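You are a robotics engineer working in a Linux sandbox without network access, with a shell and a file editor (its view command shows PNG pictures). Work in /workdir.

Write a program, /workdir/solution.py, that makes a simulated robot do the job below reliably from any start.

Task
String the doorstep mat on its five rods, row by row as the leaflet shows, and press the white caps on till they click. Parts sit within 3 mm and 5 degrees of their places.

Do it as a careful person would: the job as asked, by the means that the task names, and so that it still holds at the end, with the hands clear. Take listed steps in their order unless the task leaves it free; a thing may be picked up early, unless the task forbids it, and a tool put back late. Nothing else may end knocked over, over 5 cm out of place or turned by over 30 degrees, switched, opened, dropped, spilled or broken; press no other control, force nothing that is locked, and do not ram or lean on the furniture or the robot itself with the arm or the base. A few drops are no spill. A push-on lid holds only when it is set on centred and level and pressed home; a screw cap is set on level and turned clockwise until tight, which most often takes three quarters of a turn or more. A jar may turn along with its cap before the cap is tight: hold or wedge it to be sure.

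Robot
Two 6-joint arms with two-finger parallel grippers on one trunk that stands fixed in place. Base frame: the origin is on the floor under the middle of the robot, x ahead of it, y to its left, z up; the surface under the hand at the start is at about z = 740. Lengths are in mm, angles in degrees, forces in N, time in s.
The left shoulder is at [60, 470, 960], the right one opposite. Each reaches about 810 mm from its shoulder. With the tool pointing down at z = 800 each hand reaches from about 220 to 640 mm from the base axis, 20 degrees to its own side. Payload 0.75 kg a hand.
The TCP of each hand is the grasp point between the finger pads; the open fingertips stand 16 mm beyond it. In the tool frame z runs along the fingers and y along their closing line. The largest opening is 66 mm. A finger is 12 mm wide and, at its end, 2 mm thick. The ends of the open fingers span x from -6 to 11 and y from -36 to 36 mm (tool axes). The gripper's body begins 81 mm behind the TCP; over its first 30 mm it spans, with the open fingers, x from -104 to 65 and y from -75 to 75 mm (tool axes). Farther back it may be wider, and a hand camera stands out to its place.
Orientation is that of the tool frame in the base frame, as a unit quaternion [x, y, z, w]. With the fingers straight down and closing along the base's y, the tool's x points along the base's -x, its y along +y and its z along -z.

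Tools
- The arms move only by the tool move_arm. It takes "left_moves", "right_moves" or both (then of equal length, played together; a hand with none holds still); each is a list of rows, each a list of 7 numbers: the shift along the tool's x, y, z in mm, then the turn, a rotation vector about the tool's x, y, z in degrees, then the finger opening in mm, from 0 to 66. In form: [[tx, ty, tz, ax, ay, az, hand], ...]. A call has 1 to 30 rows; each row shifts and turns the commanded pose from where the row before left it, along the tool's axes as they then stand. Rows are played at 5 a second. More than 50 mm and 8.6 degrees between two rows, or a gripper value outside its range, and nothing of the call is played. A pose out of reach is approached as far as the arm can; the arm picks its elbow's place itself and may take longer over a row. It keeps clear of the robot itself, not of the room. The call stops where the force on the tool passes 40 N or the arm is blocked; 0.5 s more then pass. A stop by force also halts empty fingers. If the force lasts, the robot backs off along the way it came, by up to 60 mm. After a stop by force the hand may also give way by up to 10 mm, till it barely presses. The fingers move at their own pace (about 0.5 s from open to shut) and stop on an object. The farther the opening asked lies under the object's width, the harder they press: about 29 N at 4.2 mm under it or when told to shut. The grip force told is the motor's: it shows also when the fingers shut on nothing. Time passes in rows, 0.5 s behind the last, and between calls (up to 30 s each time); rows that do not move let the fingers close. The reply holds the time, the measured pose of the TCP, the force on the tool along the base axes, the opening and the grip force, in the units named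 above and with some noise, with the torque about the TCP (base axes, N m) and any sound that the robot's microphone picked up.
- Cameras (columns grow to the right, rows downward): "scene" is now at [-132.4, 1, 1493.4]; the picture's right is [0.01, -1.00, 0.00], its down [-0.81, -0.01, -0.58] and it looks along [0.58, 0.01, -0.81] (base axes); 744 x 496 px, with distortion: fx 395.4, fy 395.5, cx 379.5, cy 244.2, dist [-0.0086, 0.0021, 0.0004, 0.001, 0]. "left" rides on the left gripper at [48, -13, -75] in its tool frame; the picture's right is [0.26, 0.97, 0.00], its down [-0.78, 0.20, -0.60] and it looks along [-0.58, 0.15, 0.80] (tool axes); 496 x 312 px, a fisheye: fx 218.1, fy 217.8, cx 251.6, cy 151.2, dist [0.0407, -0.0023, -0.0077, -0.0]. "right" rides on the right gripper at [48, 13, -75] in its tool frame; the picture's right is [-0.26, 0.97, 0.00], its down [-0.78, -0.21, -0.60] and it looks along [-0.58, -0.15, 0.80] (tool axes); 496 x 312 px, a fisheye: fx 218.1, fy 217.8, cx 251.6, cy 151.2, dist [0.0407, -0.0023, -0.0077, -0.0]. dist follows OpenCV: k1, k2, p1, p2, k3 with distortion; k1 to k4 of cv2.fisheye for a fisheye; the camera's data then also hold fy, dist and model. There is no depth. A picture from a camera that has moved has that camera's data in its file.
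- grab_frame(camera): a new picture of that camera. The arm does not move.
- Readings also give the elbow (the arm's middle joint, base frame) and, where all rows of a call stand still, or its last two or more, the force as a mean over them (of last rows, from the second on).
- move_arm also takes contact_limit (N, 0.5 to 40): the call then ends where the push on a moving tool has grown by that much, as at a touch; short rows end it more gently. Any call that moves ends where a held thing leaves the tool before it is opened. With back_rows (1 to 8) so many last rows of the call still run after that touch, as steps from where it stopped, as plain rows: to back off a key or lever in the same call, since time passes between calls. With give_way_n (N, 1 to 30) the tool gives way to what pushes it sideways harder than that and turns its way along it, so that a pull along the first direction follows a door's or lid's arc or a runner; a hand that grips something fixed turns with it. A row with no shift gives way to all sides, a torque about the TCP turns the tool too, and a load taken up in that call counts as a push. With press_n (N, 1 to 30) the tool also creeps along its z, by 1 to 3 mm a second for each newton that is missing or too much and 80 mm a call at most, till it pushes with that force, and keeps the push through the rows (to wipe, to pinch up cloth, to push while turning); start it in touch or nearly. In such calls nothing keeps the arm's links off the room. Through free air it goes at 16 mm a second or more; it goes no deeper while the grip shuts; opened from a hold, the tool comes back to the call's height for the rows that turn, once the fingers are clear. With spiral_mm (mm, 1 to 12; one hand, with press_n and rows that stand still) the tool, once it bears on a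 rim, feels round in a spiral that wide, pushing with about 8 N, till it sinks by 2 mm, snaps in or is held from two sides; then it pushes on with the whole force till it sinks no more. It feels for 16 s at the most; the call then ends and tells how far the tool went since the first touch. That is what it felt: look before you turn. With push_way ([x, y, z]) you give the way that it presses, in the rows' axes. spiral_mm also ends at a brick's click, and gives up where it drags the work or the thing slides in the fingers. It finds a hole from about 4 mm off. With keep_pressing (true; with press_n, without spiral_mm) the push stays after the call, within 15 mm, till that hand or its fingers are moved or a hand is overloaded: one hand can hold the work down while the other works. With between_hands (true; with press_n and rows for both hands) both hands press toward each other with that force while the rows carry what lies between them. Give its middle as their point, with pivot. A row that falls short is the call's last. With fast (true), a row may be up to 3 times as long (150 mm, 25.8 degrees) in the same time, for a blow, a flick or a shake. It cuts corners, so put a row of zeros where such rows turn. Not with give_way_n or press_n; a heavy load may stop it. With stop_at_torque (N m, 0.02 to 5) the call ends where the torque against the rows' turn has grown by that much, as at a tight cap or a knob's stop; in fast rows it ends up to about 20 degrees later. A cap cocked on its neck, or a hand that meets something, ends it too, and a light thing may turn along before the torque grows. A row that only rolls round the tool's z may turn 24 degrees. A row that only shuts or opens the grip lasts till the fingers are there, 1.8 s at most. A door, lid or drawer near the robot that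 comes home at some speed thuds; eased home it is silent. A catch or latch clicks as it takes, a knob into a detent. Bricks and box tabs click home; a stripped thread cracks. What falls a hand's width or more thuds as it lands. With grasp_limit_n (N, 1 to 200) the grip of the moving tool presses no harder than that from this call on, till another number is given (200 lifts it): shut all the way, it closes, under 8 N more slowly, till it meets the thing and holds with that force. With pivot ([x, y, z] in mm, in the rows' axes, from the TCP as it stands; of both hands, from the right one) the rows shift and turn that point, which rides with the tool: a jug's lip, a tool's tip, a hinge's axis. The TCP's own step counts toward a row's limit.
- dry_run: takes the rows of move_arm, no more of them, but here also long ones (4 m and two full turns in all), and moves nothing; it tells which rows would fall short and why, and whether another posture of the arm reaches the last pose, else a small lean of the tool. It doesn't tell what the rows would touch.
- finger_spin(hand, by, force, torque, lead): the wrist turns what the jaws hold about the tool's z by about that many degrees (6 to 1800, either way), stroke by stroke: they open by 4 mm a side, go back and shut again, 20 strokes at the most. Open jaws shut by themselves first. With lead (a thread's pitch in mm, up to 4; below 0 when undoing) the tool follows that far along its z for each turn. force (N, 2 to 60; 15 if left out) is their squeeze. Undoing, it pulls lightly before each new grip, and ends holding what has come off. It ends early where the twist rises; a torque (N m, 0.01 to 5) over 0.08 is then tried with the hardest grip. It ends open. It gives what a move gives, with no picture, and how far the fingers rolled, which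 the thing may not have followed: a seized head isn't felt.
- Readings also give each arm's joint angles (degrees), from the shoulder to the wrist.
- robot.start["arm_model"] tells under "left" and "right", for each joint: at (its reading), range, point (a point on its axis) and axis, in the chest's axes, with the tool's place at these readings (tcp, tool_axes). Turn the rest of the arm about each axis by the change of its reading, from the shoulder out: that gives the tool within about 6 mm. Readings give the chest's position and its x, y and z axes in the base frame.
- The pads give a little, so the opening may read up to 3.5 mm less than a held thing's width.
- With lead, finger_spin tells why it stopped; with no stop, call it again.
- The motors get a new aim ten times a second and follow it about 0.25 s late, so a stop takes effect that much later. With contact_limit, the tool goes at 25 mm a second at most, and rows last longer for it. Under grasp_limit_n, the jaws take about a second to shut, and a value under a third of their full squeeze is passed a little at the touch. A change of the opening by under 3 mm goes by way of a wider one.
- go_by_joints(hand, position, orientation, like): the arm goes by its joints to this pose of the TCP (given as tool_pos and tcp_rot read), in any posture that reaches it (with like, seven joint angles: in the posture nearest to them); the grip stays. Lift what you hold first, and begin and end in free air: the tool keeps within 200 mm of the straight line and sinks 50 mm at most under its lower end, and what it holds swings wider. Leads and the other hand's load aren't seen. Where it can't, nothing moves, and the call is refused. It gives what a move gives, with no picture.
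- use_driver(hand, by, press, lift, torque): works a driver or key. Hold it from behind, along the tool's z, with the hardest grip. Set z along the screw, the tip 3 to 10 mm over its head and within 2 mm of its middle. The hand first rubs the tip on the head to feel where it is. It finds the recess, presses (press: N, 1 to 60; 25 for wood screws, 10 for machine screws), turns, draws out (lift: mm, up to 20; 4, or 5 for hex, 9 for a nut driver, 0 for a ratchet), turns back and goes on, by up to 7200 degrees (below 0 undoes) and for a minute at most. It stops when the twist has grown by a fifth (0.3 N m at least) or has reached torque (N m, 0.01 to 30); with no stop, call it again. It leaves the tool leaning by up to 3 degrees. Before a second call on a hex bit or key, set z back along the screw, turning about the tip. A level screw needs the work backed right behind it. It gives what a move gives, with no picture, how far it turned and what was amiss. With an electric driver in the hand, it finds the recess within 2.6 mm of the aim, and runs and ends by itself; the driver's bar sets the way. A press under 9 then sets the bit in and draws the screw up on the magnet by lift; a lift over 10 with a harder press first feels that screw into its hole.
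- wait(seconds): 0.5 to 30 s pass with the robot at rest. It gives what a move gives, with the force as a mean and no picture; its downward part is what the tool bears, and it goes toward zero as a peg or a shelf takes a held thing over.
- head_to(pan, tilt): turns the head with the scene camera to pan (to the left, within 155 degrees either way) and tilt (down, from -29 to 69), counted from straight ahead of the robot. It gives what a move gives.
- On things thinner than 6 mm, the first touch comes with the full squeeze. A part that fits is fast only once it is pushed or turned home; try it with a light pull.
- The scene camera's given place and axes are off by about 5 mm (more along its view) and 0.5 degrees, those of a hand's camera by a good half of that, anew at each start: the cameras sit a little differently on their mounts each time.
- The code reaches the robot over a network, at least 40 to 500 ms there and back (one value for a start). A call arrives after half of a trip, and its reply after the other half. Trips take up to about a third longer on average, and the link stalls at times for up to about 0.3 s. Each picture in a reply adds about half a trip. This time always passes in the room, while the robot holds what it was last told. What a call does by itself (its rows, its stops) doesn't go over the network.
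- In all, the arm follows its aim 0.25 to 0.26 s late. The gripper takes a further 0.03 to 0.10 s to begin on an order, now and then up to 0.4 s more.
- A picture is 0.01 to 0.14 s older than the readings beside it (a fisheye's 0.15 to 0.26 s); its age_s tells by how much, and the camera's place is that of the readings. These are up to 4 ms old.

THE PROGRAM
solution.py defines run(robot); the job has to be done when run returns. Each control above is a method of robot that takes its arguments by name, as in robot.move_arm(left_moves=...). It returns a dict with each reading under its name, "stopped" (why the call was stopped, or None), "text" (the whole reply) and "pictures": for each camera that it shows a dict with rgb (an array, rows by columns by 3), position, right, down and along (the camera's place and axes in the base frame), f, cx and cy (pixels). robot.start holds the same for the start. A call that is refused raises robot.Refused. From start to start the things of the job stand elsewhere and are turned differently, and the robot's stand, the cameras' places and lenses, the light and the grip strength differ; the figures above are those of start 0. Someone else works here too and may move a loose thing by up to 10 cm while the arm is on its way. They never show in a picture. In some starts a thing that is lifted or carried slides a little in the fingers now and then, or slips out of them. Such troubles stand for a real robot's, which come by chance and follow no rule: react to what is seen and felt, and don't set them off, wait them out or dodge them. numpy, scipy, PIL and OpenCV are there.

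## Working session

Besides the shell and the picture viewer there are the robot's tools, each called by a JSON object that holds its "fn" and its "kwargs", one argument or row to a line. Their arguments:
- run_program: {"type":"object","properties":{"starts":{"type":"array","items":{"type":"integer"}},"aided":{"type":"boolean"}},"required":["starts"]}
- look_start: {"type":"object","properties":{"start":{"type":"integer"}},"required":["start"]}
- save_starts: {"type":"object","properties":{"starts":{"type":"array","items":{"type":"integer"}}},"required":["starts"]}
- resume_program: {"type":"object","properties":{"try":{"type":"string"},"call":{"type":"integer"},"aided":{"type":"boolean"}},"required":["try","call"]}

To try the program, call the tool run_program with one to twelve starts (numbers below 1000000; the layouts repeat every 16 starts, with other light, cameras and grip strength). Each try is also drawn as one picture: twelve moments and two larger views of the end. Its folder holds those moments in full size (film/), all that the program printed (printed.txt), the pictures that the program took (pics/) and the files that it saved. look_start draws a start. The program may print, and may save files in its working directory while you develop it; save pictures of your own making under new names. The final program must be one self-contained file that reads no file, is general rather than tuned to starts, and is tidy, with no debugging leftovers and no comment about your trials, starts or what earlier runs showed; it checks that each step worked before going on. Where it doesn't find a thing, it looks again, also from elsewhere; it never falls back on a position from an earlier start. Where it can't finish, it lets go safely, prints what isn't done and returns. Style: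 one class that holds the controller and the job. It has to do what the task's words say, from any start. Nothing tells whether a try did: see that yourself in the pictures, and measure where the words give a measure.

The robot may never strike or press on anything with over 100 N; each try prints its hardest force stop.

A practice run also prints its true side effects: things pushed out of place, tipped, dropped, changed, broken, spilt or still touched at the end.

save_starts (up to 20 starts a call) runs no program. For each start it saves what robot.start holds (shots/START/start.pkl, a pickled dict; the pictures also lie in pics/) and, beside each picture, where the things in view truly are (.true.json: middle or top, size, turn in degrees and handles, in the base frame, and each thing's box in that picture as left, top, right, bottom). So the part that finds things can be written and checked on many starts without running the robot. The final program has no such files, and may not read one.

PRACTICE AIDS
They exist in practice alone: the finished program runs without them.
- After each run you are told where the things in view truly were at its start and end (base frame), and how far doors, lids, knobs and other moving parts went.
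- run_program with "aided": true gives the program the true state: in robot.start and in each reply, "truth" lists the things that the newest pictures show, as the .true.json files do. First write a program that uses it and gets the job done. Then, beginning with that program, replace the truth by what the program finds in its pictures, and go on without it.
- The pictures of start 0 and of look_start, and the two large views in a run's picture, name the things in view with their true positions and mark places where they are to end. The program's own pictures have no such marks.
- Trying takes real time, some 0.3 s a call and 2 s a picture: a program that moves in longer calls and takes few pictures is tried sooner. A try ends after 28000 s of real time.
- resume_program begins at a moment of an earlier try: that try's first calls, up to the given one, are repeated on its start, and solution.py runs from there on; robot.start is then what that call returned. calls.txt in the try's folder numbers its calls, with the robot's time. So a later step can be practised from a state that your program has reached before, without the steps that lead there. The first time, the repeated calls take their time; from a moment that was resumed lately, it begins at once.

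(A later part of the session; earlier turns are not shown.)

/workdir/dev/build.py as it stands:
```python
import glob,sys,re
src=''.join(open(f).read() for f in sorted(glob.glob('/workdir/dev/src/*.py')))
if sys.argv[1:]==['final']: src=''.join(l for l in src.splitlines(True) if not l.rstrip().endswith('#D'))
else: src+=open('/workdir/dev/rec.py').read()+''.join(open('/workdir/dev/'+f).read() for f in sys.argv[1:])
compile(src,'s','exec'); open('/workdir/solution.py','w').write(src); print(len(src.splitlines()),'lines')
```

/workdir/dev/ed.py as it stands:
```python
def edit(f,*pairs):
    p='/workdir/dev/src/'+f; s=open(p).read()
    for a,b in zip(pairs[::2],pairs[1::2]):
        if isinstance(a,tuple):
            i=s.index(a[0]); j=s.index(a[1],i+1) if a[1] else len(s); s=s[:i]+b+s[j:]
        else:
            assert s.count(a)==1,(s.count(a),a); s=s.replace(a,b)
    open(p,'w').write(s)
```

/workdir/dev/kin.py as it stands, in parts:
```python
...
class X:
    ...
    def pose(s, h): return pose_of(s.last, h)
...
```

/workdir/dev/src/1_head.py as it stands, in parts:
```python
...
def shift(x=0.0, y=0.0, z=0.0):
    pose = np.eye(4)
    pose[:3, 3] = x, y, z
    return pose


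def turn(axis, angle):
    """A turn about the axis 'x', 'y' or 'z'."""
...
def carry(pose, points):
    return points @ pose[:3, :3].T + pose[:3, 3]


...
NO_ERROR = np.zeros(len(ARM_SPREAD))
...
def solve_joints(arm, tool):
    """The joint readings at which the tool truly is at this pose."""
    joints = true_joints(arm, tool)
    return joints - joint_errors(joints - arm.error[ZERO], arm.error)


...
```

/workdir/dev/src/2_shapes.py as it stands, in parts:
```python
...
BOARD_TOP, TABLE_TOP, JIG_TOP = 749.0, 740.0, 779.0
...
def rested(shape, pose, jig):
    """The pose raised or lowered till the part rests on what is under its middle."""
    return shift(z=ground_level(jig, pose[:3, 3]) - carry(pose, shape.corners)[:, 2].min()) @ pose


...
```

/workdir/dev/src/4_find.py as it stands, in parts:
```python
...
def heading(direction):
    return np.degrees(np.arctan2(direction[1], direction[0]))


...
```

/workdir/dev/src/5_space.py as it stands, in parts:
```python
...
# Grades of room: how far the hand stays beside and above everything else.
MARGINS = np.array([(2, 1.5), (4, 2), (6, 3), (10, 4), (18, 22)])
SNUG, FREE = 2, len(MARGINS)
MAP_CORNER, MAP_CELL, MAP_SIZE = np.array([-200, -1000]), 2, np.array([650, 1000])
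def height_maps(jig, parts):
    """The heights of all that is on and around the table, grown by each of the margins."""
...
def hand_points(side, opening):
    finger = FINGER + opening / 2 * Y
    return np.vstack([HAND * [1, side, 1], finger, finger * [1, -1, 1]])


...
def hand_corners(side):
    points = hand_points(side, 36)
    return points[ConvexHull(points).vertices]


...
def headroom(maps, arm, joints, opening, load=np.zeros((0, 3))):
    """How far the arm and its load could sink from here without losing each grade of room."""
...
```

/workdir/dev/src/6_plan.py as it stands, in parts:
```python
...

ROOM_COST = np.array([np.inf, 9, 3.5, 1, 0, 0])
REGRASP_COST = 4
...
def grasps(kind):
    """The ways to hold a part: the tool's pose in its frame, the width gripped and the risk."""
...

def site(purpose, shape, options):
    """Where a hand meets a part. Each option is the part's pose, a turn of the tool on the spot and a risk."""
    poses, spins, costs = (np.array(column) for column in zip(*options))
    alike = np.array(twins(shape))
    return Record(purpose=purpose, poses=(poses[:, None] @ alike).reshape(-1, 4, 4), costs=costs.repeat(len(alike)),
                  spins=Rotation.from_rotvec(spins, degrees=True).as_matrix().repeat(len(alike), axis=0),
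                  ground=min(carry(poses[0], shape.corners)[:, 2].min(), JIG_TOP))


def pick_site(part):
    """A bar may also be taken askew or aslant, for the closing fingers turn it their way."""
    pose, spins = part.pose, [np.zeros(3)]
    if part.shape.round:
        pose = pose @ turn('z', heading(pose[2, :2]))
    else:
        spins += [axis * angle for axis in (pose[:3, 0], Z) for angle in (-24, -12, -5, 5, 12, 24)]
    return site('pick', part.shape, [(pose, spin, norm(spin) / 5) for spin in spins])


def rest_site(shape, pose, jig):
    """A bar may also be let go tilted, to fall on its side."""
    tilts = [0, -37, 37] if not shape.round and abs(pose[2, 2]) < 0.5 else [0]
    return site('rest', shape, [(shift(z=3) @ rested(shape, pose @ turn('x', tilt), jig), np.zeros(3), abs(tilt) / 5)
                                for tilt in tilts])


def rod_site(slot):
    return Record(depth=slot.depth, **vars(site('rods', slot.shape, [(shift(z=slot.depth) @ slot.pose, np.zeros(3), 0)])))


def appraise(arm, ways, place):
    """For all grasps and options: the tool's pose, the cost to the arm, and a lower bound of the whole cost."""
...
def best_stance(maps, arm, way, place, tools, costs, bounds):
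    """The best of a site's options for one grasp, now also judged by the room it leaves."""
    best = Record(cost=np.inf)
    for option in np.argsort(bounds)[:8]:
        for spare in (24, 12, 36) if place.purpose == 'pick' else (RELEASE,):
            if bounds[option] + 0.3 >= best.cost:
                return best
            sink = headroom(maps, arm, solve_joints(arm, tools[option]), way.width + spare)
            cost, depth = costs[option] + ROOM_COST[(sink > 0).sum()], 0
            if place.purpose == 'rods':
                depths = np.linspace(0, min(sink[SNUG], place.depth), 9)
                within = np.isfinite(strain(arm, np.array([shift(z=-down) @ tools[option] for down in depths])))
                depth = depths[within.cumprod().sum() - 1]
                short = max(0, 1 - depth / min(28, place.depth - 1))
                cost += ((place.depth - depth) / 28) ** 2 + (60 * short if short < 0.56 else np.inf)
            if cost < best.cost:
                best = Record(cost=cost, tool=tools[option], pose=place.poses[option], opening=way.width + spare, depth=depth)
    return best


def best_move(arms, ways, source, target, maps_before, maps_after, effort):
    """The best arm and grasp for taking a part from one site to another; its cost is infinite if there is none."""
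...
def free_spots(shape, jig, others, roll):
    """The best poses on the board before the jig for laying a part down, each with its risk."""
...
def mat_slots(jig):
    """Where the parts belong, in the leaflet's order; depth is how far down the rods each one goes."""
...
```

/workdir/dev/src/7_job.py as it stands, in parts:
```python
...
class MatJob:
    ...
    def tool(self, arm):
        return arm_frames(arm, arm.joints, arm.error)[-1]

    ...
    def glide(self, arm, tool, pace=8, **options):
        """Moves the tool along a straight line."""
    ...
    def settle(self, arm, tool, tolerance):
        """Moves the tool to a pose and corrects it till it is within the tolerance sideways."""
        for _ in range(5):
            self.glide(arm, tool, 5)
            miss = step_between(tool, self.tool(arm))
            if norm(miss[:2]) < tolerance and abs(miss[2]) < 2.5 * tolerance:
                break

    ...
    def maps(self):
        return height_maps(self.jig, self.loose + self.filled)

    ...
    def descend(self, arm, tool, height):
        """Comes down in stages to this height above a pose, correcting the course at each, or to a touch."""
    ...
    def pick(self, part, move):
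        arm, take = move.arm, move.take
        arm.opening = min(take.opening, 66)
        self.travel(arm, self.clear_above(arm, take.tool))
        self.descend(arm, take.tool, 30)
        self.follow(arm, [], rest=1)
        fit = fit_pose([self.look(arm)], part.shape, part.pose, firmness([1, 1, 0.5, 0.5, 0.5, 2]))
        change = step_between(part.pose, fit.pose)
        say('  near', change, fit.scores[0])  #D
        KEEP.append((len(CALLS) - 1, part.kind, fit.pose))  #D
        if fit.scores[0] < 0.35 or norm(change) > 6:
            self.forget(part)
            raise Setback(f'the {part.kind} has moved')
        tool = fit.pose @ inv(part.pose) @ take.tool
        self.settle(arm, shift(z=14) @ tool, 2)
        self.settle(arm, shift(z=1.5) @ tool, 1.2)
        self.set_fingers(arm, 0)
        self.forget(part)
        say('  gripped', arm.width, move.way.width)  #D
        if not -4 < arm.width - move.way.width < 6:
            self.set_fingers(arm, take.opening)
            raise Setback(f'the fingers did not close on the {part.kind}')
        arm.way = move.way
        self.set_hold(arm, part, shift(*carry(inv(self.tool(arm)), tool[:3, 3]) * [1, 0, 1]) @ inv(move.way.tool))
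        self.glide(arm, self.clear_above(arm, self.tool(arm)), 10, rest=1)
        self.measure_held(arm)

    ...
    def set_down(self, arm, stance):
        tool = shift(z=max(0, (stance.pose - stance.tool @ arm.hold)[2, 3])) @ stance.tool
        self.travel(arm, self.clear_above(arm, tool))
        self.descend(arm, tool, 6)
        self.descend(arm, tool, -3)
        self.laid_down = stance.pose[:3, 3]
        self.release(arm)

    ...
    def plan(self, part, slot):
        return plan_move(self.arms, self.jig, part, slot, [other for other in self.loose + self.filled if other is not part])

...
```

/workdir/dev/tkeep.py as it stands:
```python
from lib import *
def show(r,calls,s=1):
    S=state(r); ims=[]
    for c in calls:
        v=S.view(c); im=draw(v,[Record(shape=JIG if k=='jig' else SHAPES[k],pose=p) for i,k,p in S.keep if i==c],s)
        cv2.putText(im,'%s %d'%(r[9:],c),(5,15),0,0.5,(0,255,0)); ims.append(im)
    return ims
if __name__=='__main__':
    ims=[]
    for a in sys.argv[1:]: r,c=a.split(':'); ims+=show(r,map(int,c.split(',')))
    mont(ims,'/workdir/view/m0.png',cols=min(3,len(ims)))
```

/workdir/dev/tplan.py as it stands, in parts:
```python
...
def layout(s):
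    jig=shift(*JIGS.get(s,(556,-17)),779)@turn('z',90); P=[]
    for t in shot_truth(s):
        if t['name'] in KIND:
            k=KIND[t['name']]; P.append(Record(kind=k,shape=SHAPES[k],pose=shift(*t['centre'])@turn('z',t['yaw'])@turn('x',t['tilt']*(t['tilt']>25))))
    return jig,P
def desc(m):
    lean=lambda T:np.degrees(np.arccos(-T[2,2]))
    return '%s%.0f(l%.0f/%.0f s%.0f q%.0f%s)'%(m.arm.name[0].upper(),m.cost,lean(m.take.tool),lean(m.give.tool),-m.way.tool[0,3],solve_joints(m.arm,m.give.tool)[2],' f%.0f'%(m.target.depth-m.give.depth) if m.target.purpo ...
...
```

```bash
cd /workdir/dev; cat > t.py <<'E'
from tplan import *
arms=[Record(name=n,side=g,shoulder=shift(60,470*g,960),error=NO_ERROR) for n,g in (('left',1),('right',-1))]
jig,P=layout(5); p=min(P,key=lambda p:norm(p.pose[:2,3]-(608,82))); maps=height_maps(jig,[p]); src=pick_site(p); ways=grasps(p.kind); R=[]; arm=arms[0]
T,C,B=appraise(arm,ways,src)
for w,o in np.argwhere(np.isfinite(B)):
    H=hand_points(1,30); pts=carry(T[w,o],H)
    column, row = (np.clip((pts[:, i] - MAP_CORNER[i]) / MAP_CELL + 0.5, 0, MAP_SIZE[i] - 1).astype(int) for i in (0, 1))
    d=pts[:,2]-maps[0].take(row*MAP_SIZE[0]+column)
    R.append(((d<0).sum(),'%.1f'%(ways[w].cost+C[w,o]),ways[w].tool[:3,3],'lean %.0f'%np.degrees(np.arccos(-T[w,o][2,2])),Rotation.from_matrix(src.spins[o]).as_rotvec(degrees=True).round(),solve_joints(arm,T[w,o]).round()[1:3],H[d.argmin()].round(),pts[d.argmin()].round()))
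for r in sorted(R,key=lambda r:r[0])[:12]: print(*r)
jig,P=layout(4); p=[p for p in P if p.kind=='edge strip'][0]; S=mat_slots(jig); oth=[q for q in P if q.kind=='cap']+S[:12]; ways=grasps(p.kind); goal=rod_site(S[12]); maps=height_maps(jig,oth)
R=[]
for arm in arms:
    for way,*e in zip(ways,*appraise(arm,ways,goal)):
        st=best_stance(maps,arm,way,goal,*e); o=e[2].argmin()
        if np.isfinite(e[2].min()): R.append((st.cost+way.cost,e[2].min(),arm.name,way.tool[:3,3],headroom(maps,arm,solve_joints(arm,e[0][o]),way.width+12)[:3]))
for r in sorted(R,key=lambda r:r[:2])[:5]: print(*r)
print([len(free_spots(p.shape,jig,oth,r)) for r in (0,90)])
E
python t.py
```

```text
7 13.0 [-40.     0.    25.21] lean 43 [0. 0. 5.] [64. 47.] [  9. -15.  16.] [593. 116. 771.]
9 13.3 [-40.    0.   24.5] lean 50 [0. 0. 5.] [64. 50.] [  9. -15.  16.] [594. 114. 771.]
14 9.9 [-40.     0.    21.21] lean 43 [0. 0. 5.] [64. 47.] [  9. -15.  16.] [593. 116. 767.]
14 10.2 [-40.    0.   20.5] lean 50 [0. 0. 5.] [64. 50.] [  9. -15.  16.] [594. 114. 767.]
15 12.3 [ 0.    0.   25.21] lean 43 [ 0.  0. 12.] [64. 45.] [ 20. -38. -74.] [557. 138. 830.]
15 12.9 [-40.     0.    25.21] lean 43 [-0. -5.  0.] [63. 47.] [-17. -43. -50.] [561. 144. 833.]
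16 16.2 [-20.     0.    25.76] lean 25 [ 0.  0. 24.] [65. 37.] [ 24. -30. -84.] [557. 142. 856.]
16 13.8 [-40.    0.   24.5] lean 50 [-0. -5.  0.] [64. 49.] [-22. -43. -50.] [561. 146. 834.]
17 14.3 [-40.     0.    25.68] lean 35 [0. 0. 5.] [65. 40.] [-17. -51. -73.] [555. 145. 859.]
18 12.9 [-40.     0.    25.68] lean 35 [-0. -5.  0.] [64. 43.] [-12. -43. -50.] [561. 141. 834.]
22 11.1 [-40.     0.    21.68] lean 35 [0. 0. 5.] [66. 40.] [-17. -51. -73.] [555. 145. 855.]
22 9.7 [-40.     0.    21.21] lean 43 [-0. -5.  0.] [64. 47.] [-17. -43. -50.] [561. 144. 829.]
12.516923076923078 4.000000000000002 left [-40.    -5.82   0.  ] [42.25 40.7  38.3 ]
12.516923076923078 4.000000000000002 right [-40.    -6.87   0.  ] [42.6  42.1  39.35]
12.516923076923078 4.000000000000002 right [-40.    -7.36   0.  ] [42.25 40.35 38.3 ]
13.016923076923078 4.000000000000002 left [-40.   -11.82   0.  ] [45.05 44.2  41.45]
13.016923076923078 4.000000000000002 right [-40.   -12.87   0.  ] [46.8 44.2 43.2]
[58, 58]
```

```bash
cd /workdir/dev; python - <<'E'
from ed import edit
edit('5_space.py',"[(2, 1.5), (4, 2), (6, 3), (10, 4), (18, 22)]","[(0, 1), (2, 1.5), (4, 2), (6, 3), (10, 4), (18, 22)]","SNUG, FREE = 2,","SNUG, FREE = 3,")
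edit('6_plan.py',"[np.inf, 9, 3.5, 1, 0, 0]","[np.inf, 18, 9, 3.5, 1, 0, 0]","(24, 12, 36)","(24, 12, 36, 8)")
E
cat > t.py <<'E'
from tplan import *
arms=[Record(name=n,side=g,shoulder=shift(60,470*g,960),error=NO_ERROR) for n,g in (('left',1),('right',-1))]
jig,P=layout(4); p=[p for p in P if p.kind=='edge strip'][0]; S=mat_slots(jig); oth=[q for q in P if q.kind=='cap']+S[:12]; ways=grasps(p.kind); goal=rod_site(S[12]); after=height_maps(jig,oth); before=height_maps(jig,oth+[p])
for spot in free_spots(p.shape,jig,oth,90)[:12]:
    spot.shape=p.shape
    a=best_move(arms,ways,pick_site(p),rest_site(p.shape,spot.pose,jig),before,after,25); b=best_move(arms,ways,pick_site(spot),goal,height_maps(jig,oth+[spot]),after,25)
    print(spot.pose[:3,3],heading(spot.pose[:3,0]).round(),desc(a) if a.cost<999 else None,desc(b) if b.cost<999 else None)
for arm in arms:
    for way,*e in zip(ways,*appraise(arm,ways,goal)):
        st=best_stance(after,arm,way,goal,*e)
        if st.cost<50 and way.cost<20: print(arm.name,'%.0f %.0f'%(way.cost,st.cost),way.tool[:3,3].round(),st.tool[:3,2].round(1),st.tool[:3,3].round(),end='; ')
E
python t.py | cut -c1-1500;  python tplan.py 5 7 | cut -c1-300
```

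```text
[456.   33.  760.6] 90.0 None R32(l25/90 s20 q70 f17)
[416.   33.  760.6] 90.0 None R32(l25/90 s20 q70 f17)
[496.   33.  760.6] 90.0 None R15(l25/90 s40 q74 f0)
[456.   -7.  760.6] 90.0 None R32(l25/90 s20 q70 f17)
[456.   73.  760.6] 90.0 None L13(l20/90 s40 q67 f0)
[416.   -7.  760.6] 90.0 None R32(l25/90 s20 q70 f17)
[416.   73.  760.6] 90.0 None R32(l25/90 s20 q70 f17)
[496.   -7.  760.6] 90.0 None R13(l25/90 s40 q74 f0)
[496.   73.  760.6] 90.0 None L14(l20/90 s40 q67 f0)
[456.  -47.  760.6] 90.0 None R13(l15/90 s40 q68 f0)
[456.  113.  760.6] 90.0 None L13(l20/90 s40 q67 f0)
[376.   33.  760.6] 90.0 None R32(l25/90 s20 q70 f17)
left 7 32 [-10. -21.   0.] [ 0.9 -0.3  0. ] [585.  23. 945.]; left 5 36 [-20. -17.   0.] [ 0.9 -0.3  0. ] [589.  13. 945.]; left 8 31 [-20. -21.   0.] [ 0.9 -0.3  0. ] [585.  13. 945.]; left 9 4 [-40.  -6.   0.] [ 0.9 -0.3  0. ] [600.  -7. 945.]; left 9 4 [-40. -12.   0.] [ 0.9 -0.3  0. ] [594.  -7. 945.]; left 11 4 [-40. -17.   0.] [ 0.9 -0.3  0. ] [589.  -7. 945.]; left 15 4 [-40. -21.   0.] [ 0.9 -0.3  0. ] [585.  -7. 945.]; left 5 33 [ 20. -16.   0.] [1. 0. 0.] [590.  53. 945.]; left 8 28 [ 20. -20.   0.] [1. 0. 0.] [586.  53. 945.]; left 3 37 [-20. -11.   0.] [ 1. -0. -0.] [595.  53. 945.]; left 5 32 [-20. -16.   0.] [1. 0. 0.] [590.  13. 945.]; left 8 27 [-20. -20.   0.] [1. 0. 0.] [586.  13. 945.]; left 9 36 [-40. -11.   0.] [ 1. -0. -0.] [595.  73. 945.]; left 11 30 [-40. -16.   0.] [1. 0. 0.] [590.  -7. 945.]; left 15 10 [-40. -20.   0.] [1. 0. 0.] [586.  -7. 945.]; left 3 37 [ 20. -13.   0.] [ 1.  -0.3 -0. ] [593.  13. 945.]; left 5 33 [ 20. -18.   0.] [ 1.  -0.3 -0. ] [588.  13. 945.]; left 8 27 [ 20. -22.   0.] [ 1.  -0.3 -0. ] [584.  13. 945.]; left 3 37 [-20. -13.   0.] [ 1.  -0.3 -0. ] [593.  53. 945.]; left 5 33 [-20.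 -18.   0.] [ 1.  -0.3 -0. ] [588.  53. 945.]; left 8 28 [-20. -22.   0.] [ 1.  -0.3 -0. ] [584.  53. 945.]; left 9 36 [-40. -13.   0.] [ 1.  -0.3 -0. ] [593.  73. 945.]; left 11 32 [-40. -18.   0.] [ 1.  -0.3 -0. ] [588.  73. 945.]; left 15 27 [-40. -22.   0.] [ 1.  -0.3 -0. ] [584.  73. 945.]; left 5 37 [ 20. -18.   0.] [ 0.9 -0.4 -0. ] [588.  1
5:  b:L32(l43/43 s40 q58 f0) b:L22(l51/50 s20 q63 @326,-177)R8(l43/43 s10 q43 f62) s:R6(l40/40 s6 q64 f0) s:L1(l20/20 s-5 q56 f18) r:R15(l50/50 s40 q33 f74) r:R11(l28/25 s-0 q41 f38) b:L2(l35/35 s-0 q45 f15) b:L8(l0/0 s-0 q103 @326,143)R2(l43/43 s10 q44 f8) s:L6(l10/10 s-4 q94 @326,63)R0(l10/10 s-1 
7:  b:L21(l43/43 s20 q68 f0) b:L9(l43/43 s10 q38 f62) s:L8(l50/50 s-15 q34 f0) s:L1(l20/20 s-5 q60 f18) r:R8(l0/0 s-0 q88 @326,-77)L3(l25/25 s20 q44 f35) r:R3(l43/43 s20 q40 f0) b:L0(l15/15 s-0 q49 f7) b:L3(l43/43 s10 q39 f8) s:L6(l50/50 s8 q36 f29) s:L0(l10/10 s-4 q54 f0) r:R7(l0/0 s-0 q88 @326,-77
```

```bash
cd /workdir/dev; cat > t.py <<'E'
from tplan import *
arms=[Record(name=n,side=g,shoulder=shift(60,470*g,960),error=NO_ERROR) for n,g in (('left',1),('right',-1))]
jig,P=layout(4); p=[p for p in P if p.kind=='edge strip'][0]; S=mat_slots(jig); oth=[q for q in P if q.kind=='cap']+S[:12]; ways=grasps(p.kind); goal=rod_site(S[12]); after=height_maps(jig,oth); before=height_maps(jig,oth+[p])
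spot=free_spots(p.shape,jig,oth,90)[1]; pl=rest_site(p.shape,spot.pose,jig); arm=arms[0]; print(pl.ground)
for way,T,C,B in zip(ways,*appraise(arm,ways,pl)):
    if way.width>23 and abs(way.tool[0,3])<1 and np.isfinite(C).any():
        o=C.argmin(); H=carry(T[o],hand_corners(1)); print(way.tool[:3,3],C[o].round(1),B[o].round(1),T[o][:3,3],H[:,2].min().round(1),hand_corners(1)[H[:,2].argmin()])
E
python t.py | head -8
```

```text
752.0
[0.   0.   5.22] 8.9 inf [411.84  33.   770.54] 743.4 [-5.  21.  16.5]
[ 0.    0.   11.22] 8.9 inf [407.04  33.   774.15] 747.0 [-5.  21.  16.5]
[ 0.    0.   16.22] 8.9 inf [403.05  33.   777.16] 750.0 [-5.  21.  16.5]
[ 0.    0.   20.22] 8.9 inf [399.86  33.   779.57] 752.4 [-5.  21.  16.5]
[0.  0.  4.5] 8.8 inf [412.41  33.   770.11] 743.4 [-5.  21.  16.5]
[ 0.   0.  10.5] 8.8 inf [407.61  33.   773.72] 747.0 [-5.  21.  16.5]
[ 0.   0.  15.5] 8.8 inf [403.62  33.   776.73] 750.0 [-5.  21.  16.5]
```

```bash
cd /workdir/dev; python - <<'E'
from ed import edit
edit('6_plan.py',"def site(purpose, shape, options):","def site(purpose, shape, ground, options):",
"ground=min(carry(poses[0], shape.corners)[:, 2].min(), JIG_TOP))","ground=ground)",
"    return site('pick', part.shape, [(pose, spin, norm(spin) / 5) for spin in spins])",
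"    ground = carry(pose, part.shape.corners)[:, 2].min()\n    return site('pick', part.shape, ground, [(pose, spin, norm(spin) / 5) for spin in spins])",
("    return site('rest', shape,","def rod_site"),
'''    options = [(shift(z=3) @ rested(shape, pose @ turn('x', tilt), jig), np.zeros(3), abs(tilt) / 5) for tilt in tilts]
    return site('rest', shape, BOARD_TOP, options)


''',
"    return Record(depth=slot.depth, **vars(site('rods', slot.shape, [(shift(z=slot.depth) @ slot.pose, np.zeros(3), 0)])))",
'''    """The part with its underside at the tips of its rods."""
    place = site('rods', slot.shape, JIG_TOP, [(shift(z=slot.depth) @ slot.pose, np.zeros(3), 0)])
    place.depth = slot.depth
    return place''')
edit('7_job.py',"        self.descend(arm, tool, -3)\n","        self.descend(arm, tool, -1)\n        self.glide(arm, shift(z=-4.5) @ tool, 5)\n",
"self.settle(arm, shift(z=1.5) @ tool, 1.2)","self.settle(arm, shift(z=0.7) @ tool, 1.0)")
E
export OMP_NUM_THREADS=1; time python tplan.py 0 1 2 3 4 5 6 7 8 9 10 11 12 13 14 15 > /tmp/plan.txt; grep -c FAIL /tmp/plan.txt; python - <<'E'
import re
for l in open('/tmp/plan.txt'):
    print(l.split(':')[0],' '.join(m[0] for m in re.finditer(r'\w:(?:[LR]\d+\(.*?\))+',l) if max(map(int,re.findall(r'[LR](\d+)\(',m[0])))>=17),l.split()[-1])
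E
python build.py
```

```text
0
0 e:R23(l23/20 s-0 q74 @406,-16)R4(l50/50 s10 q39 f0) t9
1 r:R23(l50/50 s40 q31 f65) t6
2  t5
3  t5
4 b:L32(l34/57 s20 q104 @376,193)L6(l25/90 s10 q73 f34) r:R23(l15/15 s-0 q64 @456,-46)L17(l50/50 s40 q31 f80) b:L29(l0/53 s-20 q65 @456,-86)R5(l15/90 s-0 q68 f0) e:L33(l0/53 s-0 q93 @456,73)L13(l20/90 s40 q67 f0) t10
5 b:L32(l43/43 s40 q58 f0) b:L22(l51/50 s20 q63 @326,-177)R8(l43/43 s10 q43 f62) t18
6  t4
7 b:L21(l43/43 s20 q68 f0) t8
8  t4
9 b:R19(l50/50 s40 q45 f104) t6
10 b:L18(l15/15 s-20 q50 @406,-16)R8(l43/43 s10 q43 f62) t4
11  t3
12  t3
13 b:L21(l28/25 s20 q108 @366,103)R8(l43/43 s10 q43 f62) t4
14  t5
15  t5
1481 lines
real	0m50.850s
user	1m37.754s
sys	0m0.652s
```

{"fn": "run_program", "kwargs": {
  "starts": [4,5,7,9,10,15],
  "aided": true
}}

```text
start 4: the program ran to its end; ended at 1524 s after 680 calls; force stops 0; side effects: none; picture: runs/014_start4/film.png
truly, at the start (base frame, mm): black mat link middle [352.0, 414.0, 764.0], turned -88.0 degrees; black mat link middle [444.0, 511.0, 762.0], turned 38.0 degrees; round spacer middle [525.0, 225.0, 764.0], turned -21.0 degrees; red mat link middle [435.0, -231.0, 764.0], turned -99.0 degrees; red mat link middle [527.0, -157.0, 764.0], turned 93.0 degrees; round spacer middle [548.0, 532.0, 755.0], turned -109.0 degrees; black mat link middle [736.0, 323.0, 764.0], turned -70.0 degrees; black mat link middle [612.0, 348.0, 764.0], turned -100.0 degrees; round spacer middle [363.0, 303.0, 764.0], turned -175.0 degrees; red mat link middle [666.0, -262.0, 764.0], turned 13.0 degrees; red mat link middle [363.0, -313.0, 764.0], turned 82.0 degrees; round spacer middle [484.0, 315.0, 764.0], turned 132.0 degrees; long edge strip middle [403.0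, 75.0, 760.0], turned -109.0 degrees; rod cap middle [512.0, -512.0, 749.0], turned -173.0 degrees; rod cap middle [507.0, -384.0, 758.0], turned -145.0 degrees; rod cap middle [548.0, -344.0, 758.0], turned -63.0 degrees
truly, at the end (base frame, mm): black mat link middle [607.0, -7.0, 794.0], turned 90.0 degrees; black mat link middle [606.0, 152.0, 854.0], turned -89.0 degrees; round spacer middle [607.0, -127.0, 794.0], turned 1.0 degrees; red mat link middle [435.0, -231.0, 764.0], turned -99.0 degrees; red mat link middle [606.0, 72.0, 824.0], turned 90.0 degrees; round spacer middle [548.0, 532.0, 755.0], turned -109.0 degrees; black mat link middle [378.0, 191.0, 761.0], turned 91.0 degrees; black mat link middle [606.0, 153.0, 794.0], turned -90.0 degrees; round spacer middle [363.0, 303.0, 764.0], turned -175.0 degrees; red mat link middle [606.0, -88.0, 824.0], turned 90.0 degrees; red mat link middle [363.0, -313.0, 764.0], turned 82.0 degrees; round spacer middle [606.0, 193.0, 824.0], turned 142.0 degrees; long edge strip middle [403.0, 75.0, 760.0], turned -109.0 degrees; rod cap middle [512.0, -512.0, 749.0], turned -173.0 degrees; rod cap middle [507.0, -384.0, 758.0], turned -145.0 degrees; rod cap middle [548.0, -344.0, 758.0], turned -63.0 degrees
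Not done: black link of row 3, spacer of row 3, spacer of row 4, red link of row 4, red link of row 4, edge strip of row 5, cap of row 6, cap of row 6, cap of row 6, cap of row 6, cap of row 6 (the black link is not where it was seen).
filled 7 setbacks 16 cpu 207

start 5: the program ran to its end; ended at 1587 s after 1116 calls; force stops 0; side effects: none; picture: runs/014_start5/film.png
truly, at the start (base frame, mm): black mat link middle [416.0, 268.0, 764.0], turned 38.0 degrees; black mat link middle [608.0, 82.0, 764.0], turned 90.0 degrees; round spacer middle [467.0, 112.0, 764.0], turned -27.0 degrees; red mat link middle [455.0, -162.0, 764.0], turned -83.0 degrees; red mat link middle [481.0, -427.0, 764.0], turned 140.0 degrees; round spacer middle [567.0, 284.0, 764.0], turned -131.0 degrees; black mat link middle [547.0, 195.0, 764.0], turned 12.0 degrees; black mat link middle [657.0, 277.0, 764.0], turned -30.0 degrees; round spacer middle [365.0, 439.0, 764.0], turned 121.0 degrees; red mat link middle [330.0, -41.0, 764.0], turned -85.0 degrees; red mat link middle [689.0, -315.0, 764.0], turned 123.0 degrees; round spacer middle [648.0, 359.0, 764.0], turned -123.0 degrees; long edge strip middle [396.0, -17.0, 760.0], turned -90.0 degrees; rod cap middle [361.0, -316.0, 758.0], turned -70.0 degrees; rod cap middle [407.0, -447.0, 758.0], turned -75.0 degrees; rod cap middle [412.0, -541.0, 749.0], turned -32.0 degrees
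truly, at the end (base frame, mm): black mat link middle [556.0, -57.0, 854.0], turned 90.0 degrees; black mat link middle [556.0, 102.0, 794.0], turned 90.0 degrees; round spacer middle [557.0, -177.0, 794.0], turned -11.0 degrees; red mat link middle [557.0, 23.0, 824.0], turned -90.0 degrees; red mat link middle [556.0, -137.0, 884.0], turned -90.0 degrees; round spacer middle [556.0, 143.0, 824.0], turned -144.0 degrees; black mat link middle [557.0, -58.0, 794.0], turned 90.0 degrees; black mat link middle [557.0, 103.0, 854.0], turned -90.0 degrees; round spacer middle [557.0, 142.0, 884.0], turned 125.0 degrees; red mat link middle [557.0, 22.0, 884.0], turned -90.0 degrees; red mat link middle [556.0, -137.0, 824.0], turned -90.0 degrees; round spacer middle [556.0, -177.0, 854.0], turned -23.0 degrees; long edge strip middle [557.0, -18.0, 910.0], turned -90.0 degrees; rod cap middle [556.0, 143.0, 931.0], turned 148.0 degrees; rod cap middle [556.0, -17.0, 931.0], turned 103.0 degrees; rod cap middle [556.0, -177.0, 931.0], turned 104.0 degrees
filled 18 setbacks 1 cpu 115

start 7: the program ran to its end; ended at 1415 s after 811 calls; force stops 0; side effects: none; picture: runs/014_start7/film.png
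truly, at the start (base frame, mm): black mat link middle [476.0, 338.0, 764.0], turned 37.0 degrees; black mat link middle [617.0, 119.0, 764.0], turned -80.0 degrees; round spacer middle [333.0, 371.0, 764.0], turned 21.0 degrees; red mat link middle [622.0, -412.0, 752.0], turned -9.0 degrees; red mat link middle [494.0, -399.0, 762.0], turned -110.0 degrees; round spacer middle [391.0, 356.0, 764.0], turned 102.0 degrees; black mat link middle [636.0, 343.0, 764.0], turned -159.0 degrees; black mat link middle [387.0, 572.0, 761.0], turned 149.0 degrees; round spacer middle [400.0, 465.0, 764.0], turned -116.0 degrees; red mat link middle [506.0, -202.0, 764.0], turned -90.0 degrees; red mat link middle [318.0, -222.0, 764.0], turned 78.0 degrees; round spacer middle [487.0, 489.0, 764.0], turned 165.0 degrees; long edge strip middle [396.0, 83.0, 760.0], turned -90.0 degrees; rod cap middle [380.0, -281.0, 758.0], turned 9.0 degrees; rod cap middle [416.0, -235.0, 758.0], turned 170.0 degrees; rod cap middle [490.0, -293.0, 758.0], turned -179.0 degrees
truly, at the end (base frame, mm): black mat link middle [556.0, 202.0, 854.0], turned -90.0 degrees; black mat link middle [556.0, 203.0, 794.0], turned -90.0 degrees; round spacer middle [556.0, -78.0, 854.0], turned 64.0 degrees; red mat link middle [556.0, -38.0, 884.0], turned 90.0 degrees; red mat link middle [556.0, 122.0, 884.0], turned -90.0 degrees; round spacer middle [556.0, -78.0, 794.0], turned 11.0 degrees; black mat link middle [556.0, 42.0, 794.0], turned 90.0 degrees; black mat link middle [556.0, 43.0, 854.0], turned -90.0 degrees; round spacer middle [556.0, 243.0, 884.0], turned -108.0 degrees; red mat link middle [556.0, 122.0, 824.0], turned -90.0 degrees; red mat link middle [556.0, -38.0,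 824.0], turned 90.0 degrees; round spacer middle [555.0, 243.0, 824.0], turned 6.0 degrees; long edge strip middle [556.0, 82.0, 910.0], turned -90.0 degrees; rod cap middle [556.0, -78.0, 931.0], turned 104.0 degrees; rod cap middle [556.0, 162.0, 931.0], turned 50.0 degrees; rod cap middle [556.0, 82.0, 931.0], turned -75.0 degrees
filled 18 setbacks 0 cpu 103

start 9: the program ran to its end; ended at 1460 s after 928 calls; force stops 0; side effects: none; picture: runs/014_start9/film.png
truly, at the start (base frame, mm): black mat link middle [441.0, 73.0, 764.0], turned -90.0 degrees; black mat link middle [485.0, 140.0, 764.0], turned 86.0 degrees; round spacer middle [570.0, 479.0, 764.0], turned -40.0 degrees; red mat link middle [571.0, -409.0, 764.0], turned -97.0 degrees; red mat link middle [547.0, -286.0, 764.0], turned -19.0 degrees; round spacer middle [310.0, 475.0, 764.0], turned -75.0 degrees; black mat link middle [630.0, 390.0, 764.0], turned 104.0 degrees; black mat link middle [401.0, 241.0, 764.0], turned -159.0 degrees; round spacer middle [642.0, 482.0, 764.0], turned -63.0 degrees; red mat link middle [645.0, -318.0, 764.0], turned 75.0 degrees; red mat link middle [462.0, -440.0, 762.0], turned 156.0 degrees; round spacer middle [635.0, 276.0, 764.0], turned -149.0 degrees; long edge strip middle [372.0, -1.0, 760.0], turned 87.0 degrees; rod cap middle [358.0, -287.0, 758.0], turned 136.0 degrees; rod cap middle [395.0, -341.0, 758.0], turned -30.0 degrees; rod cap middle [476.0, -357.0, 758.0], turned -90.0 degrees
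truly, at the end (base frame, mm): black mat link middle [557.0, -7.0, 794.0], turned -90.0 degrees; black mat link middle [556.0, 152.0, 794.0], turned -90.0 degrees; round spacer middle [555.0, 193.0, 824.0], turned -36.0 degrees; red mat link middle [556.0, 74.0, 884.0], turned -90.0 degrees; red mat link middle [556.0, 73.0, 824.0], turned -90.0 degrees; round spacer middle [556.0, 194.0, 884.0], turned 46.0 degrees; black mat link middle [556.0, -7.0, 854.0], turned 90.0 degrees; black mat link middle [556.0, 153.0, 854.0], turned 90.0 degrees; round spacer middle [557.0, -127.0, 854.0], turned -16.0 degrees; red mat link middle [557.0, -87.0, 824.0], turned 90.0 degrees; red mat link middle [556.0, -88.0, 884.0], turned -90.0 degrees; round spacer middle [557.0, -127.0, 794.0], turned -110.0 degrees; long edge strip middle [556.0, 32.0, 910.0], turned 90.0 degrees; rod cap middle [556.0, 33.0, 931.0], turned 77.0 degrees; rod cap middle [556.0, -47.0, 931.0], turned -116.0 degrees; rod cap middle [556.0, 113.0, 931.0], turned -149.0 degrees
filled 18 setbacks 3 cpu 82

start 10: the program ran to its end; ended at 1238 s after 431 calls; force stops 2, the hardest at 47 N; side effects: none; picture: runs/014_start10/film.png
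truly, at the start (base frame, mm): black mat link middle [464.0, -21.0, 764.0], turned -53.0 degrees; black mat link middle [674.0, 371.0, 764.0], turned -29.0 degrees; round spacer middle [452.0, 278.0, 764.0], turned 115.0 degrees; red mat link middle [344.0, -360.0, 764.0], turned -107.0 degrees; red mat link middle [524.0, -481.0, 764.0], turned 151.0 degrees; round spacer middle [444.0, 91.0, 764.0], turned -33.0 degrees; black mat link middle [488.0, 114.0, 764.0], turned -90.0 degrees; black mat link middle [517.0, 481.0, 752.0], turned -5.0 degrees; round spacer middle [469.0, 338.0, 764.0], turned 167.0 degrees; red mat link middle [452.0, -181.0, 764.0], turned -116.0 degrees; red mat link middle [649.0, -486.0, 764.0], turned 52.0 degrees; round spacer middle [348.0, 352.0, 764.0], turned -95.0 degrees; long edge strip middle [331.0, 32.0, 760.0], turned 82.0 degrees; rod cap middle [285.0, -341.0, 753.0], turned -12.0 degrees; rod cap middle [425.0, -347.0, 758.0], turned -48.0 degrees; rod cap middle [450.0, -283.0, 758.0], turned 73.0 degrees
truly, at the end (base frame, mm): black mat link middle [556.0, 100.0, 794.0], turned -90.0 degrees; black mat link middle [556.0, 101.0, 854.0], turned -90.0 degrees; round spacer middle [557.0, 140.0, 824.0], turned 114.0 degrees; red mat link middle [557.0, -140.0, 824.0], turned 90.0 degrees; red mat link middle [525.0, -483.0, 764.0], turned 151.0 degrees; round spacer middle [556.0, -179.0, 794.0], turned -34.0 degrees; black mat link middle [556.0, -59.0, 794.0], turned 91.0 degrees; black mat link middle [524.0, 471.0, 752.0], turned 0.0 degrees; round spacer middle [469.0, 336.0, 764.0], turned 167.0 degrees; red mat link middle [556.0, 21.0, 824.0], turned -90.0 degrees; red mat link middle [650.0, -488.0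, 764.0], turned 52.0 degrees; round spacer middle [348.0, 350.0, 764.0], turned -95.0 degrees; long edge strip middle [331.0, 30.0, 760.0], turned 82.0 degrees; rod cap middle [285.0, -342.0, 753.0], turned -17.0 degrees; rod cap middle [425.0, -349.0, 758.0], turned -48.0 degrees; rod cap middle [450.0, -285.0, 758.0], turned 73.0 degrees
Not done: black link of row 3, spacer of row 3, spacer of row 4, red link of row 4, red link of row 4, edge strip of row 5, cap of row 6, cap of row 6, cap of row 6, cap of row 6, cap of row 6 (no black link is in sight and in reach).
filled 7 setbacks 17 cpu 483

start 15: the program ran to its end; ended at 1431 s after 898 calls; force stops 0; side effects: none; picture: runs/014_start15/film.png
truly, at the start (base frame, mm): black mat link middle [366.0, 268.0, 764.0], turned -90.0 degrees; black mat link middle [369.0, 408.0, 764.0], turned -64.0 degrees; round spacer middle [316.0, 104.0, 764.0], turned 120.0 degrees; red mat link middle [345.0, -327.0, 764.0], turned -90.0 degrees; red mat link middle [498.0, -337.0, 764.0], turned -42.0 degrees; round spacer middle [414.0, 494.0, 755.0], turned -74.0 degrees; black mat link middle [520.0, 372.0, 764.0], turned -111.0 degrees; black mat link middle [617.0, 340.0, 764.0], turned -93.0 degrees; round spacer middle [464.0, 417.0, 764.0], turned -100.0 degrees; red mat link middle [354.0, -151.0, 764.0], turned -89.0 degrees; red mat link middle [472.0, -134.0, 764.0], turned -96.0 degrees; round spacer middle [687.0, 260.0, 764.0], turned 133.0 degrees; long edge strip middle [396.0, -17.0, 760.0], turned -90.0 degrees; rod cap middle [285.0, -404.0, 753.0], turned 64.0 degrees; rod cap middle [349.0, -463.0, 758.0], turned 148.0 degrees; rod cap middle [395.0, -355.0,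 758.0], turned -127.0 degrees
truly, at the end (base frame, mm): black mat link middle [556.0, -56.0, 794.0], turned -90.0 degrees; black mat link middle [557.0, -57.0, 854.0], turned -90.0 degrees; round spacer middle [557.0, 143.0, 824.0], turned -93.0 degrees; red mat link middle [556.0, -136.0, 884.0], turned 90.0 degrees; red mat link middle [557.0, -137.0, 824.0], turned 90.0 degrees; round spacer middle [557.0, 143.0, 884.0], turned -62.0 degrees; black mat link middle [557.0, 102.0, 854.0], turned -90.0 degrees; black mat link middle [556.0, 103.0, 794.0], turned -90.0 degrees; round spacer middle [557.0, -177.0, 854.0], turned 30.0 degrees; red mat link middle [556.0, 23.0, 884.0], turned -90.0 degrees; red mat link middle [557.0, 23.0, 824.0], turned -90.0 degrees; round spacer middle [557.0, -177.0, 794.0], turned -21.0 degrees; long edge strip middle [557.0, -16.0, 910.0], turned -90.0 degrees; rod cap middle [556.0, -177.0, 931.0], turned -5.0 degrees; rod cap middle [556.0, -97.0, 931.0], turned 50.0 degrees; rod cap middle [556.0, 63.0, 931.0], turned -43.0 degrees
filled 18 setbacks 1 cpu 102
```

```bash
cd /workdir/runs; for s in 5 9 15; do grep -B2 SETBACK 014_start$s/log.txt | cut -c1-140; done; echo; grep -h "PLAN\|SETBACK\|inspect\|found" 014_start4/log.txt | sed -n '19,200p' | grep -A9 -m1 -B6 SETBACK | cut -c1-150; echo;  grep -v "changes\|sits" 014_start10/log.txt | grep -B12 -A26 -m1 SETBACK | cut -c1-170
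```

```text
966   held [-10.8 -0.2 -4.1 -0.0 8.6 0.0] 0.42 at [562.8 61.6 938.1]
967     glide [-6.7 0.0 36.0] miss [0.2 -0.2 -32.7 -0.6 2.7 0.0] F [7.7 -8.2 4.5] w 18.20 q3 80.48
967 SETBACK the cap sits badly in the fingers
80     travel [481.0 177.3 821.3] miss [-1.6 1.4 -7.7 -0.0 1.3 -0.2] w 65.90
81   inspect black link [501.8 143.9 764.2] [10.4 5.4 0.2] up 1.00 [0.36] 0.00
81 SETBACK the black link is not where it was seen
--
98   gripped 23.10 23.20
99 STOP ['stopped in row 10 (left hand): the held thing left the tool; the commanded pose is now the measured one']
99 SETBACK the black link slipped out of the fingers
--
823    depth 14.20 True
824 STOP ["right hand out of reach, approached as far as the arm can: row 1 (row 1: the arm can't take that pose from this posture; short by
824 SETBACK the right arm stopped: out of reach
141     travel [305.2 -19.1 829.8] miss [1.5 -0.1 1.5 0.0 -0.1 -0.2] w 66.00
142   inspect black link [316.7 -5.5 787.8] [-11.6 7.5 23.7] up 0.79 [0.25 0.77 0.19] 0.20
142 SETBACK the black link is not where it was seen

383   inspect black link [445.5 516.5 760.7] [-9.4 2.3 7.4] up 0.99 [0.54 0.71] 1.00
383 PLAN 3 black link [445.5 516.5 760.7] left 5.42 rods [0.0 0.0 15.5] lean 44 50 depth 87 t 628
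413   found black link [358.9 189.3 758.9] 0.15 scene
415   inspect black link [348.5 201.3 762.9] [-10.4 12.0 4.0] up -0.08 [0.57] 0.09
418   inspect black link [362.8 177.9 793.4] [3.9 -11.4 34.5] up 0.33 [0.78 0.23] 0.21
421   inspect black link [347.6 183.2 777.4] [-11.2 -6.1 18.5] up 0.54 [0.28 0.18 0.78] 0.28
421 SETBACK the black link is not where it was seen
449 SETBACK no black link is in sight and in reach
451   found black link [359.0 189.7 759.9] 0.14 scene
453   inspect black link [363.4 180.4 759.6] [4.4 -9.3 -0.3] up 0.01 [0.70] 0.31
455   inspect black link [363.6 193.8 735.6] [4.6 4.1 -24.3] up -0.00 [0.68 0.56] 0.17
457   inspect black link [352.8 202.5 796.1] [-6.1 12.8 36.3] up 0.39 [0.31 0.26 0.71] 0.27
457 SETBACK the black link is not where it was seen
485 SETBACK no black link is in sight and in reach
487   found black link [358.9 190.4 759.9] 0.12 scene
489   inspect black link [361.1 192.0 760.9] [2.2 1.6 1.0] up 0.02 [0.45] 0.32

153     glide [0.0 0.0 108.5] miss [-0.37 0.69 0.02 0.01 -0.04 -0.03] F [-2.0 1.0 -5.9] w 23.00 q3 44.22
154   held [0.12 -0.06 -0.13 0.03 -0.09 0.25] 0.78 at [484.0 118.2 872.6]
155     travel [392.6 3.3 802.8] miss [1.1 0.9 0.9 0.5 0.1 0.1] w 23.00
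156     glide [-1.1 -0.9 -16.2] miss [2.5 -2.2 4.8 -0.4 -0.5 -0.1] F [3.0 -3.0 1.4] w 23.00 q3 45.36
157     glide [-2.5 2.2 -4.8] miss [-0.6 0.9 -3.0 0.1 -0.0 -0.0] F [3.1 -5.1 1.1] w 23.00 q3 46.79
158     glide [0.6 -0.9 -4.0] miss [-1.8 0.8 1.0 0.1 0.3 -0.0] F [-6.6 10.2 1.6] w 23.00 q3 46.89
159     glide [1.8 -0.8 -4.5] miss [-1.1 -0.3 0.3 -0.0 0.2 -0.1] F [-8.9 11.6 1.3] w 23.00 q3 46.51
161     glide [0.0 0.0 13.6] miss [-0.3 1.2 -1.2 0.2 -0.1 0.2] F [3.3 -5.6 -3.6] w 35.20 q3 45.75
162     travel [250.0 520.0 1050.0] miss [-0.2 1.6 -3.1 -1.5 -0.3 0.0] w 35.20
163   found black link [401.5 -16.5 763.9] 0.63 scene
164     travel [421.5 -51.3 821.2] miss [1.8 -4.2 -6.0 -1.3 -0.6 0.4] w 65.90
165   inspect black link [398.9 -5.3 764.0] [-2.6 11.2 0.1] up 1.00 [0.11] 0.00
165 SETBACK the black link is not where it was seen
166     travel [250.0 -520.0 1050.0] miss [-1.9 0.1 -0.9 1.2 0.1 -0.4] w 65.90
167   found black link [389.4 -77.6 763.9] 0.61 scene
168     travel [409.4 -112.4 821.3] miss [0.1 -3.6 -6.4 -1.2 -0.1 -0.0] w 65.90
169   inspect black link [388.9 -76.9 764.1] [-0.45 0.72 0.22] up 1.00 [0.76] 1.00
169 PLAN 1 black link [388.9 -76.9 764.1] right 7.40 rods [-10.0 0.0 16.2] lean 42 42 depth 93 t 384
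170     glide [0.0 0.0 8.3] miss [1.4 0.3 1.9 -0.0 -0.3 -0.1] F [1.8 0.8 -4.1] w 58.90 q3 86.83
171     travel [393.9 -85.6 822.8] miss [-1.1 -0.2 0.6 0.0 0.2 0.4] w 58.90
172     glide [1.1 0.2 -13.0] miss [-0.9 0.2 -1.3 -0.0 0.3 0.0] F [-1.5 -1.0 1.8] w 58.90 q3 87.33
174   near [-0.20 -0.08 0.11 -0.03 0.16 -0.30] 0.81
175     glide [0.7 -0.3 -14.2] miss [0.36 0.41 0.83 -0.09 -0.05 -0.10] F [-0.5 -1.1 1.4] w 58.90 q3 87.33
176     glide [-0.4 -0.4 -14.1] miss [1.1 1.3 1.0 0.4 -0.3 -0.3] F [-0.9 -1.0 2.9] w 58.90 q3 87.21
177     glide [-1.1 -1.3 -1.0] miss [-1.1 -0.9 -1.9 -0.3 0.3 0.3] F [-6.4 -4.3 1.4] w 58.90 q3 87.02
178     glide [1.1 0.9 1.9] miss [-0.6 -0.3 -1.5 0.0 0.3 0.2] F [0.8 0.8 1.4] w 58.90 q3 87.01
179   gripped 23.00 23.20
180     glide [0.0 0.0 25.4] miss [2.2 -0.0 1.4 -0.1 -0.6 -0.1] F [6.4 4.1 -4.5] w 23.00 q3 87.32
181   held [-0.55 0.78 0.49 0.11 0.56 -0.02] 0.67 at [390.7 -76.9 790.9]
182     travel [553.6 -64.6 989.1] miss [-0.6 -1.7 -2.6 0.1 0.4 0.1] w 23.00
183     glide [0.6 1.7 -9.4] miss [0.98 -0.88 -0.01 0.14 0.33 -0.00] F [0.6 0.2 1.9] w 23.00 q3 43.72
185   held [0.06 0.08 0.30 -0.20 -0.13 -0.16] 0.74 at [554.4 -54.0 959.4]
185   probe (0, 0) 7.09 91.82
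186     glide [-0.8 0.1 -4.7] miss [0.0 -1.0 -0.9 0.0 0.2 0.0] F [15.1 7.5 -0.2] w 23.00 q3 45.93
187     glide [-0.0 1.0 -4.0] miss [-0.6 0.6 4.0 -0.1 -0.2 -0.1] F [10.4 5.7 -0.7] w 23.00 q3 46.38
187    depth -5.07 False
188     glide [0.6 -0.6 -4.0] miss [-0.6 1.3 -1.1 0.1 -0.2 0.1] F [0.2 0.4 2.7] w 23.00 q3 46.90
188    depth 0.08 False
189     glide [0.6 -1.3 -4.0] miss [-0.69 0.60 0.06 0.11 -0.04 0.24] F [-0.50 -0.60 0.90] w 23.00 q3 47.45
```

```bash
cd /workdir/runs; grep "PLAN\|SETBACK\|inspect\|STOP\|gripped" 014_start10/log.txt | sed -n '1,200p' | awk '$1>330' | head -24 | cut -c1-170; grep -B9 -m1 "STOP" 014_start10/log.txt | cut -c1-150; cd ../dev; python tkeep.py 014_start4:415,418,453 014_start5:966 014_start15:142
```

```text
335   inspect black link [670.3 374.8 764.0] [-0.59 0.01 0.01] up 1.00 [0.78] 1.00
335 PLAN 3 black link [670.3 374.8 764.0] left 1.80 rods [0.0 0.0 10.7] lean 35 35 depth 80 t 693
343   gripped 23.00 23.20
368   inspect black link [494.9 467.2 751.7] [1.8 -3.0 -1.2] up 0.00 [0.45] 0.56
370   inspect black link [494.3 467.0 760.2] [1.1 -3.2 7.4] up -0.03 [0.43 0.76] 0.51
370 PLAN 3 black link [494.3 467.0 760.2] left 4.98 rods [0.0 -11.8 0.0] lean 24 90 depth 83 t 755
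380 STOP ['stopped in row 2 (left hand): the force on the tool passed its limit at 40 N (the readings are from after the stop); the commanded pose is now the measured one
380 SETBACK the left arm stopped: stopped in row 2 (left hand): the force on the tool passed its limit at 40 N (the readings are from after the stop); the commanded pose 
385   inspect black link [496.6 466.7 750.6] [2.4 -0.3 -9.6] up 0.01 [0.47] 0.53
387   inspect black link [497.2 466.7 772.7] [2.9 -0.2 12.5] up 0.01 [0.45 0.77] 0.54
387 PLAN 3 black link [497.2 466.7 772.7] left 4.21 rods [0.0 -5.8 0.0] lean 8 90 depth 83 t 796
395   gripped 0.00 30.00
396 SETBACK the fingers did not close on the black link
401   inspect black link [481.8 467.3 751.6] [-19.1 -3.3 -1.5] up -0.00 [0.44] 0.42
403   inspect black link [489.0 467.4 769.6] [-11.8 -3.2 16.5] up 0.04 [0.73 0.64] 0.48
403 PLAN 3 black link [489.0 467.4 769.6] left 4.23 rods [0.0 -5.8 0.0] lean 10 90 depth 83 t 836
415   gripped 0.00 30.00
416 STOP ['stopped in row 1 (left hand): the force on the tool passed its limit at 47 N (the readings are from after the stop); the commanded pose is now the measured one
416 SETBACK the left arm stopped: stopped in row 1 (left hand): the force on the tool passed its limit at 47 N (the readings are from after the stop); the commanded pose 
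419 SETBACK no black link is in sight and in reach
420 SETBACK no black link is in sight and in reach
421 SETBACK no black link is in sight and in reach
422 SETBACK no black link is in sight and in reach
423 SETBACK no black link is in sight and in reach
370 PLAN 3 black link [494.3 467.0 760.2] left 4.98 rods [0.0 -11.8 0.0] lean 24 90 depth 83 t 755
371     travel [495.2 467.4 819.1] miss [-1.3 1.3 0.3 0.2 0.2 0.4] w 54.10
372     glide [1.3 -1.3 -17.5] miss [0.44 -0.60 0.20 -0.03 0.01 0.05] F [1.7 0.6 2.8] w 54.10 q3 72.95
374   near [-0.76 -0.15 -0.08 0.17 0.09 0.04] 0.76
375     glide [-1.2 0.5 -15.9] miss [1.6 -0.3 1.0 -0.1 -0.3 -0.0] F [2.3 -0.6 2.0] w 54.10 q3 73.19
376     glide [-1.6 0.3 -14.3] miss [1.4 0.2 7.9 0.1 -0.4 0.1] F [-1.7 -0.7 14.2] w 53.80 q3 73.48
377     glide [-1.4 -0.2 -7.9] miss [1.5 0.4 7.4 0.5 -0.5 0.3] F [-4.6 -0.8 22.2] w 53.80 q3 73.50
378     glide [-1.5 -0.4 -7.4] miss [1.8 0.4 7.1 0.5 -0.6 0.4] F [-6.3 0.4 28.6] w 53.80 q3 73.51
379     glide [-1.8 -0.4 -7.1] miss [2.1 0.3 6.9 0.3 -0.6 0.4] F [-15.2 0.5 35.5] w 53.80 q3 73.42
380 STOP ['stopped in row 2 (left hand): the force on the tool passed its limit at 40 N (the readings are from after the stop); the commanded pose is 
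```

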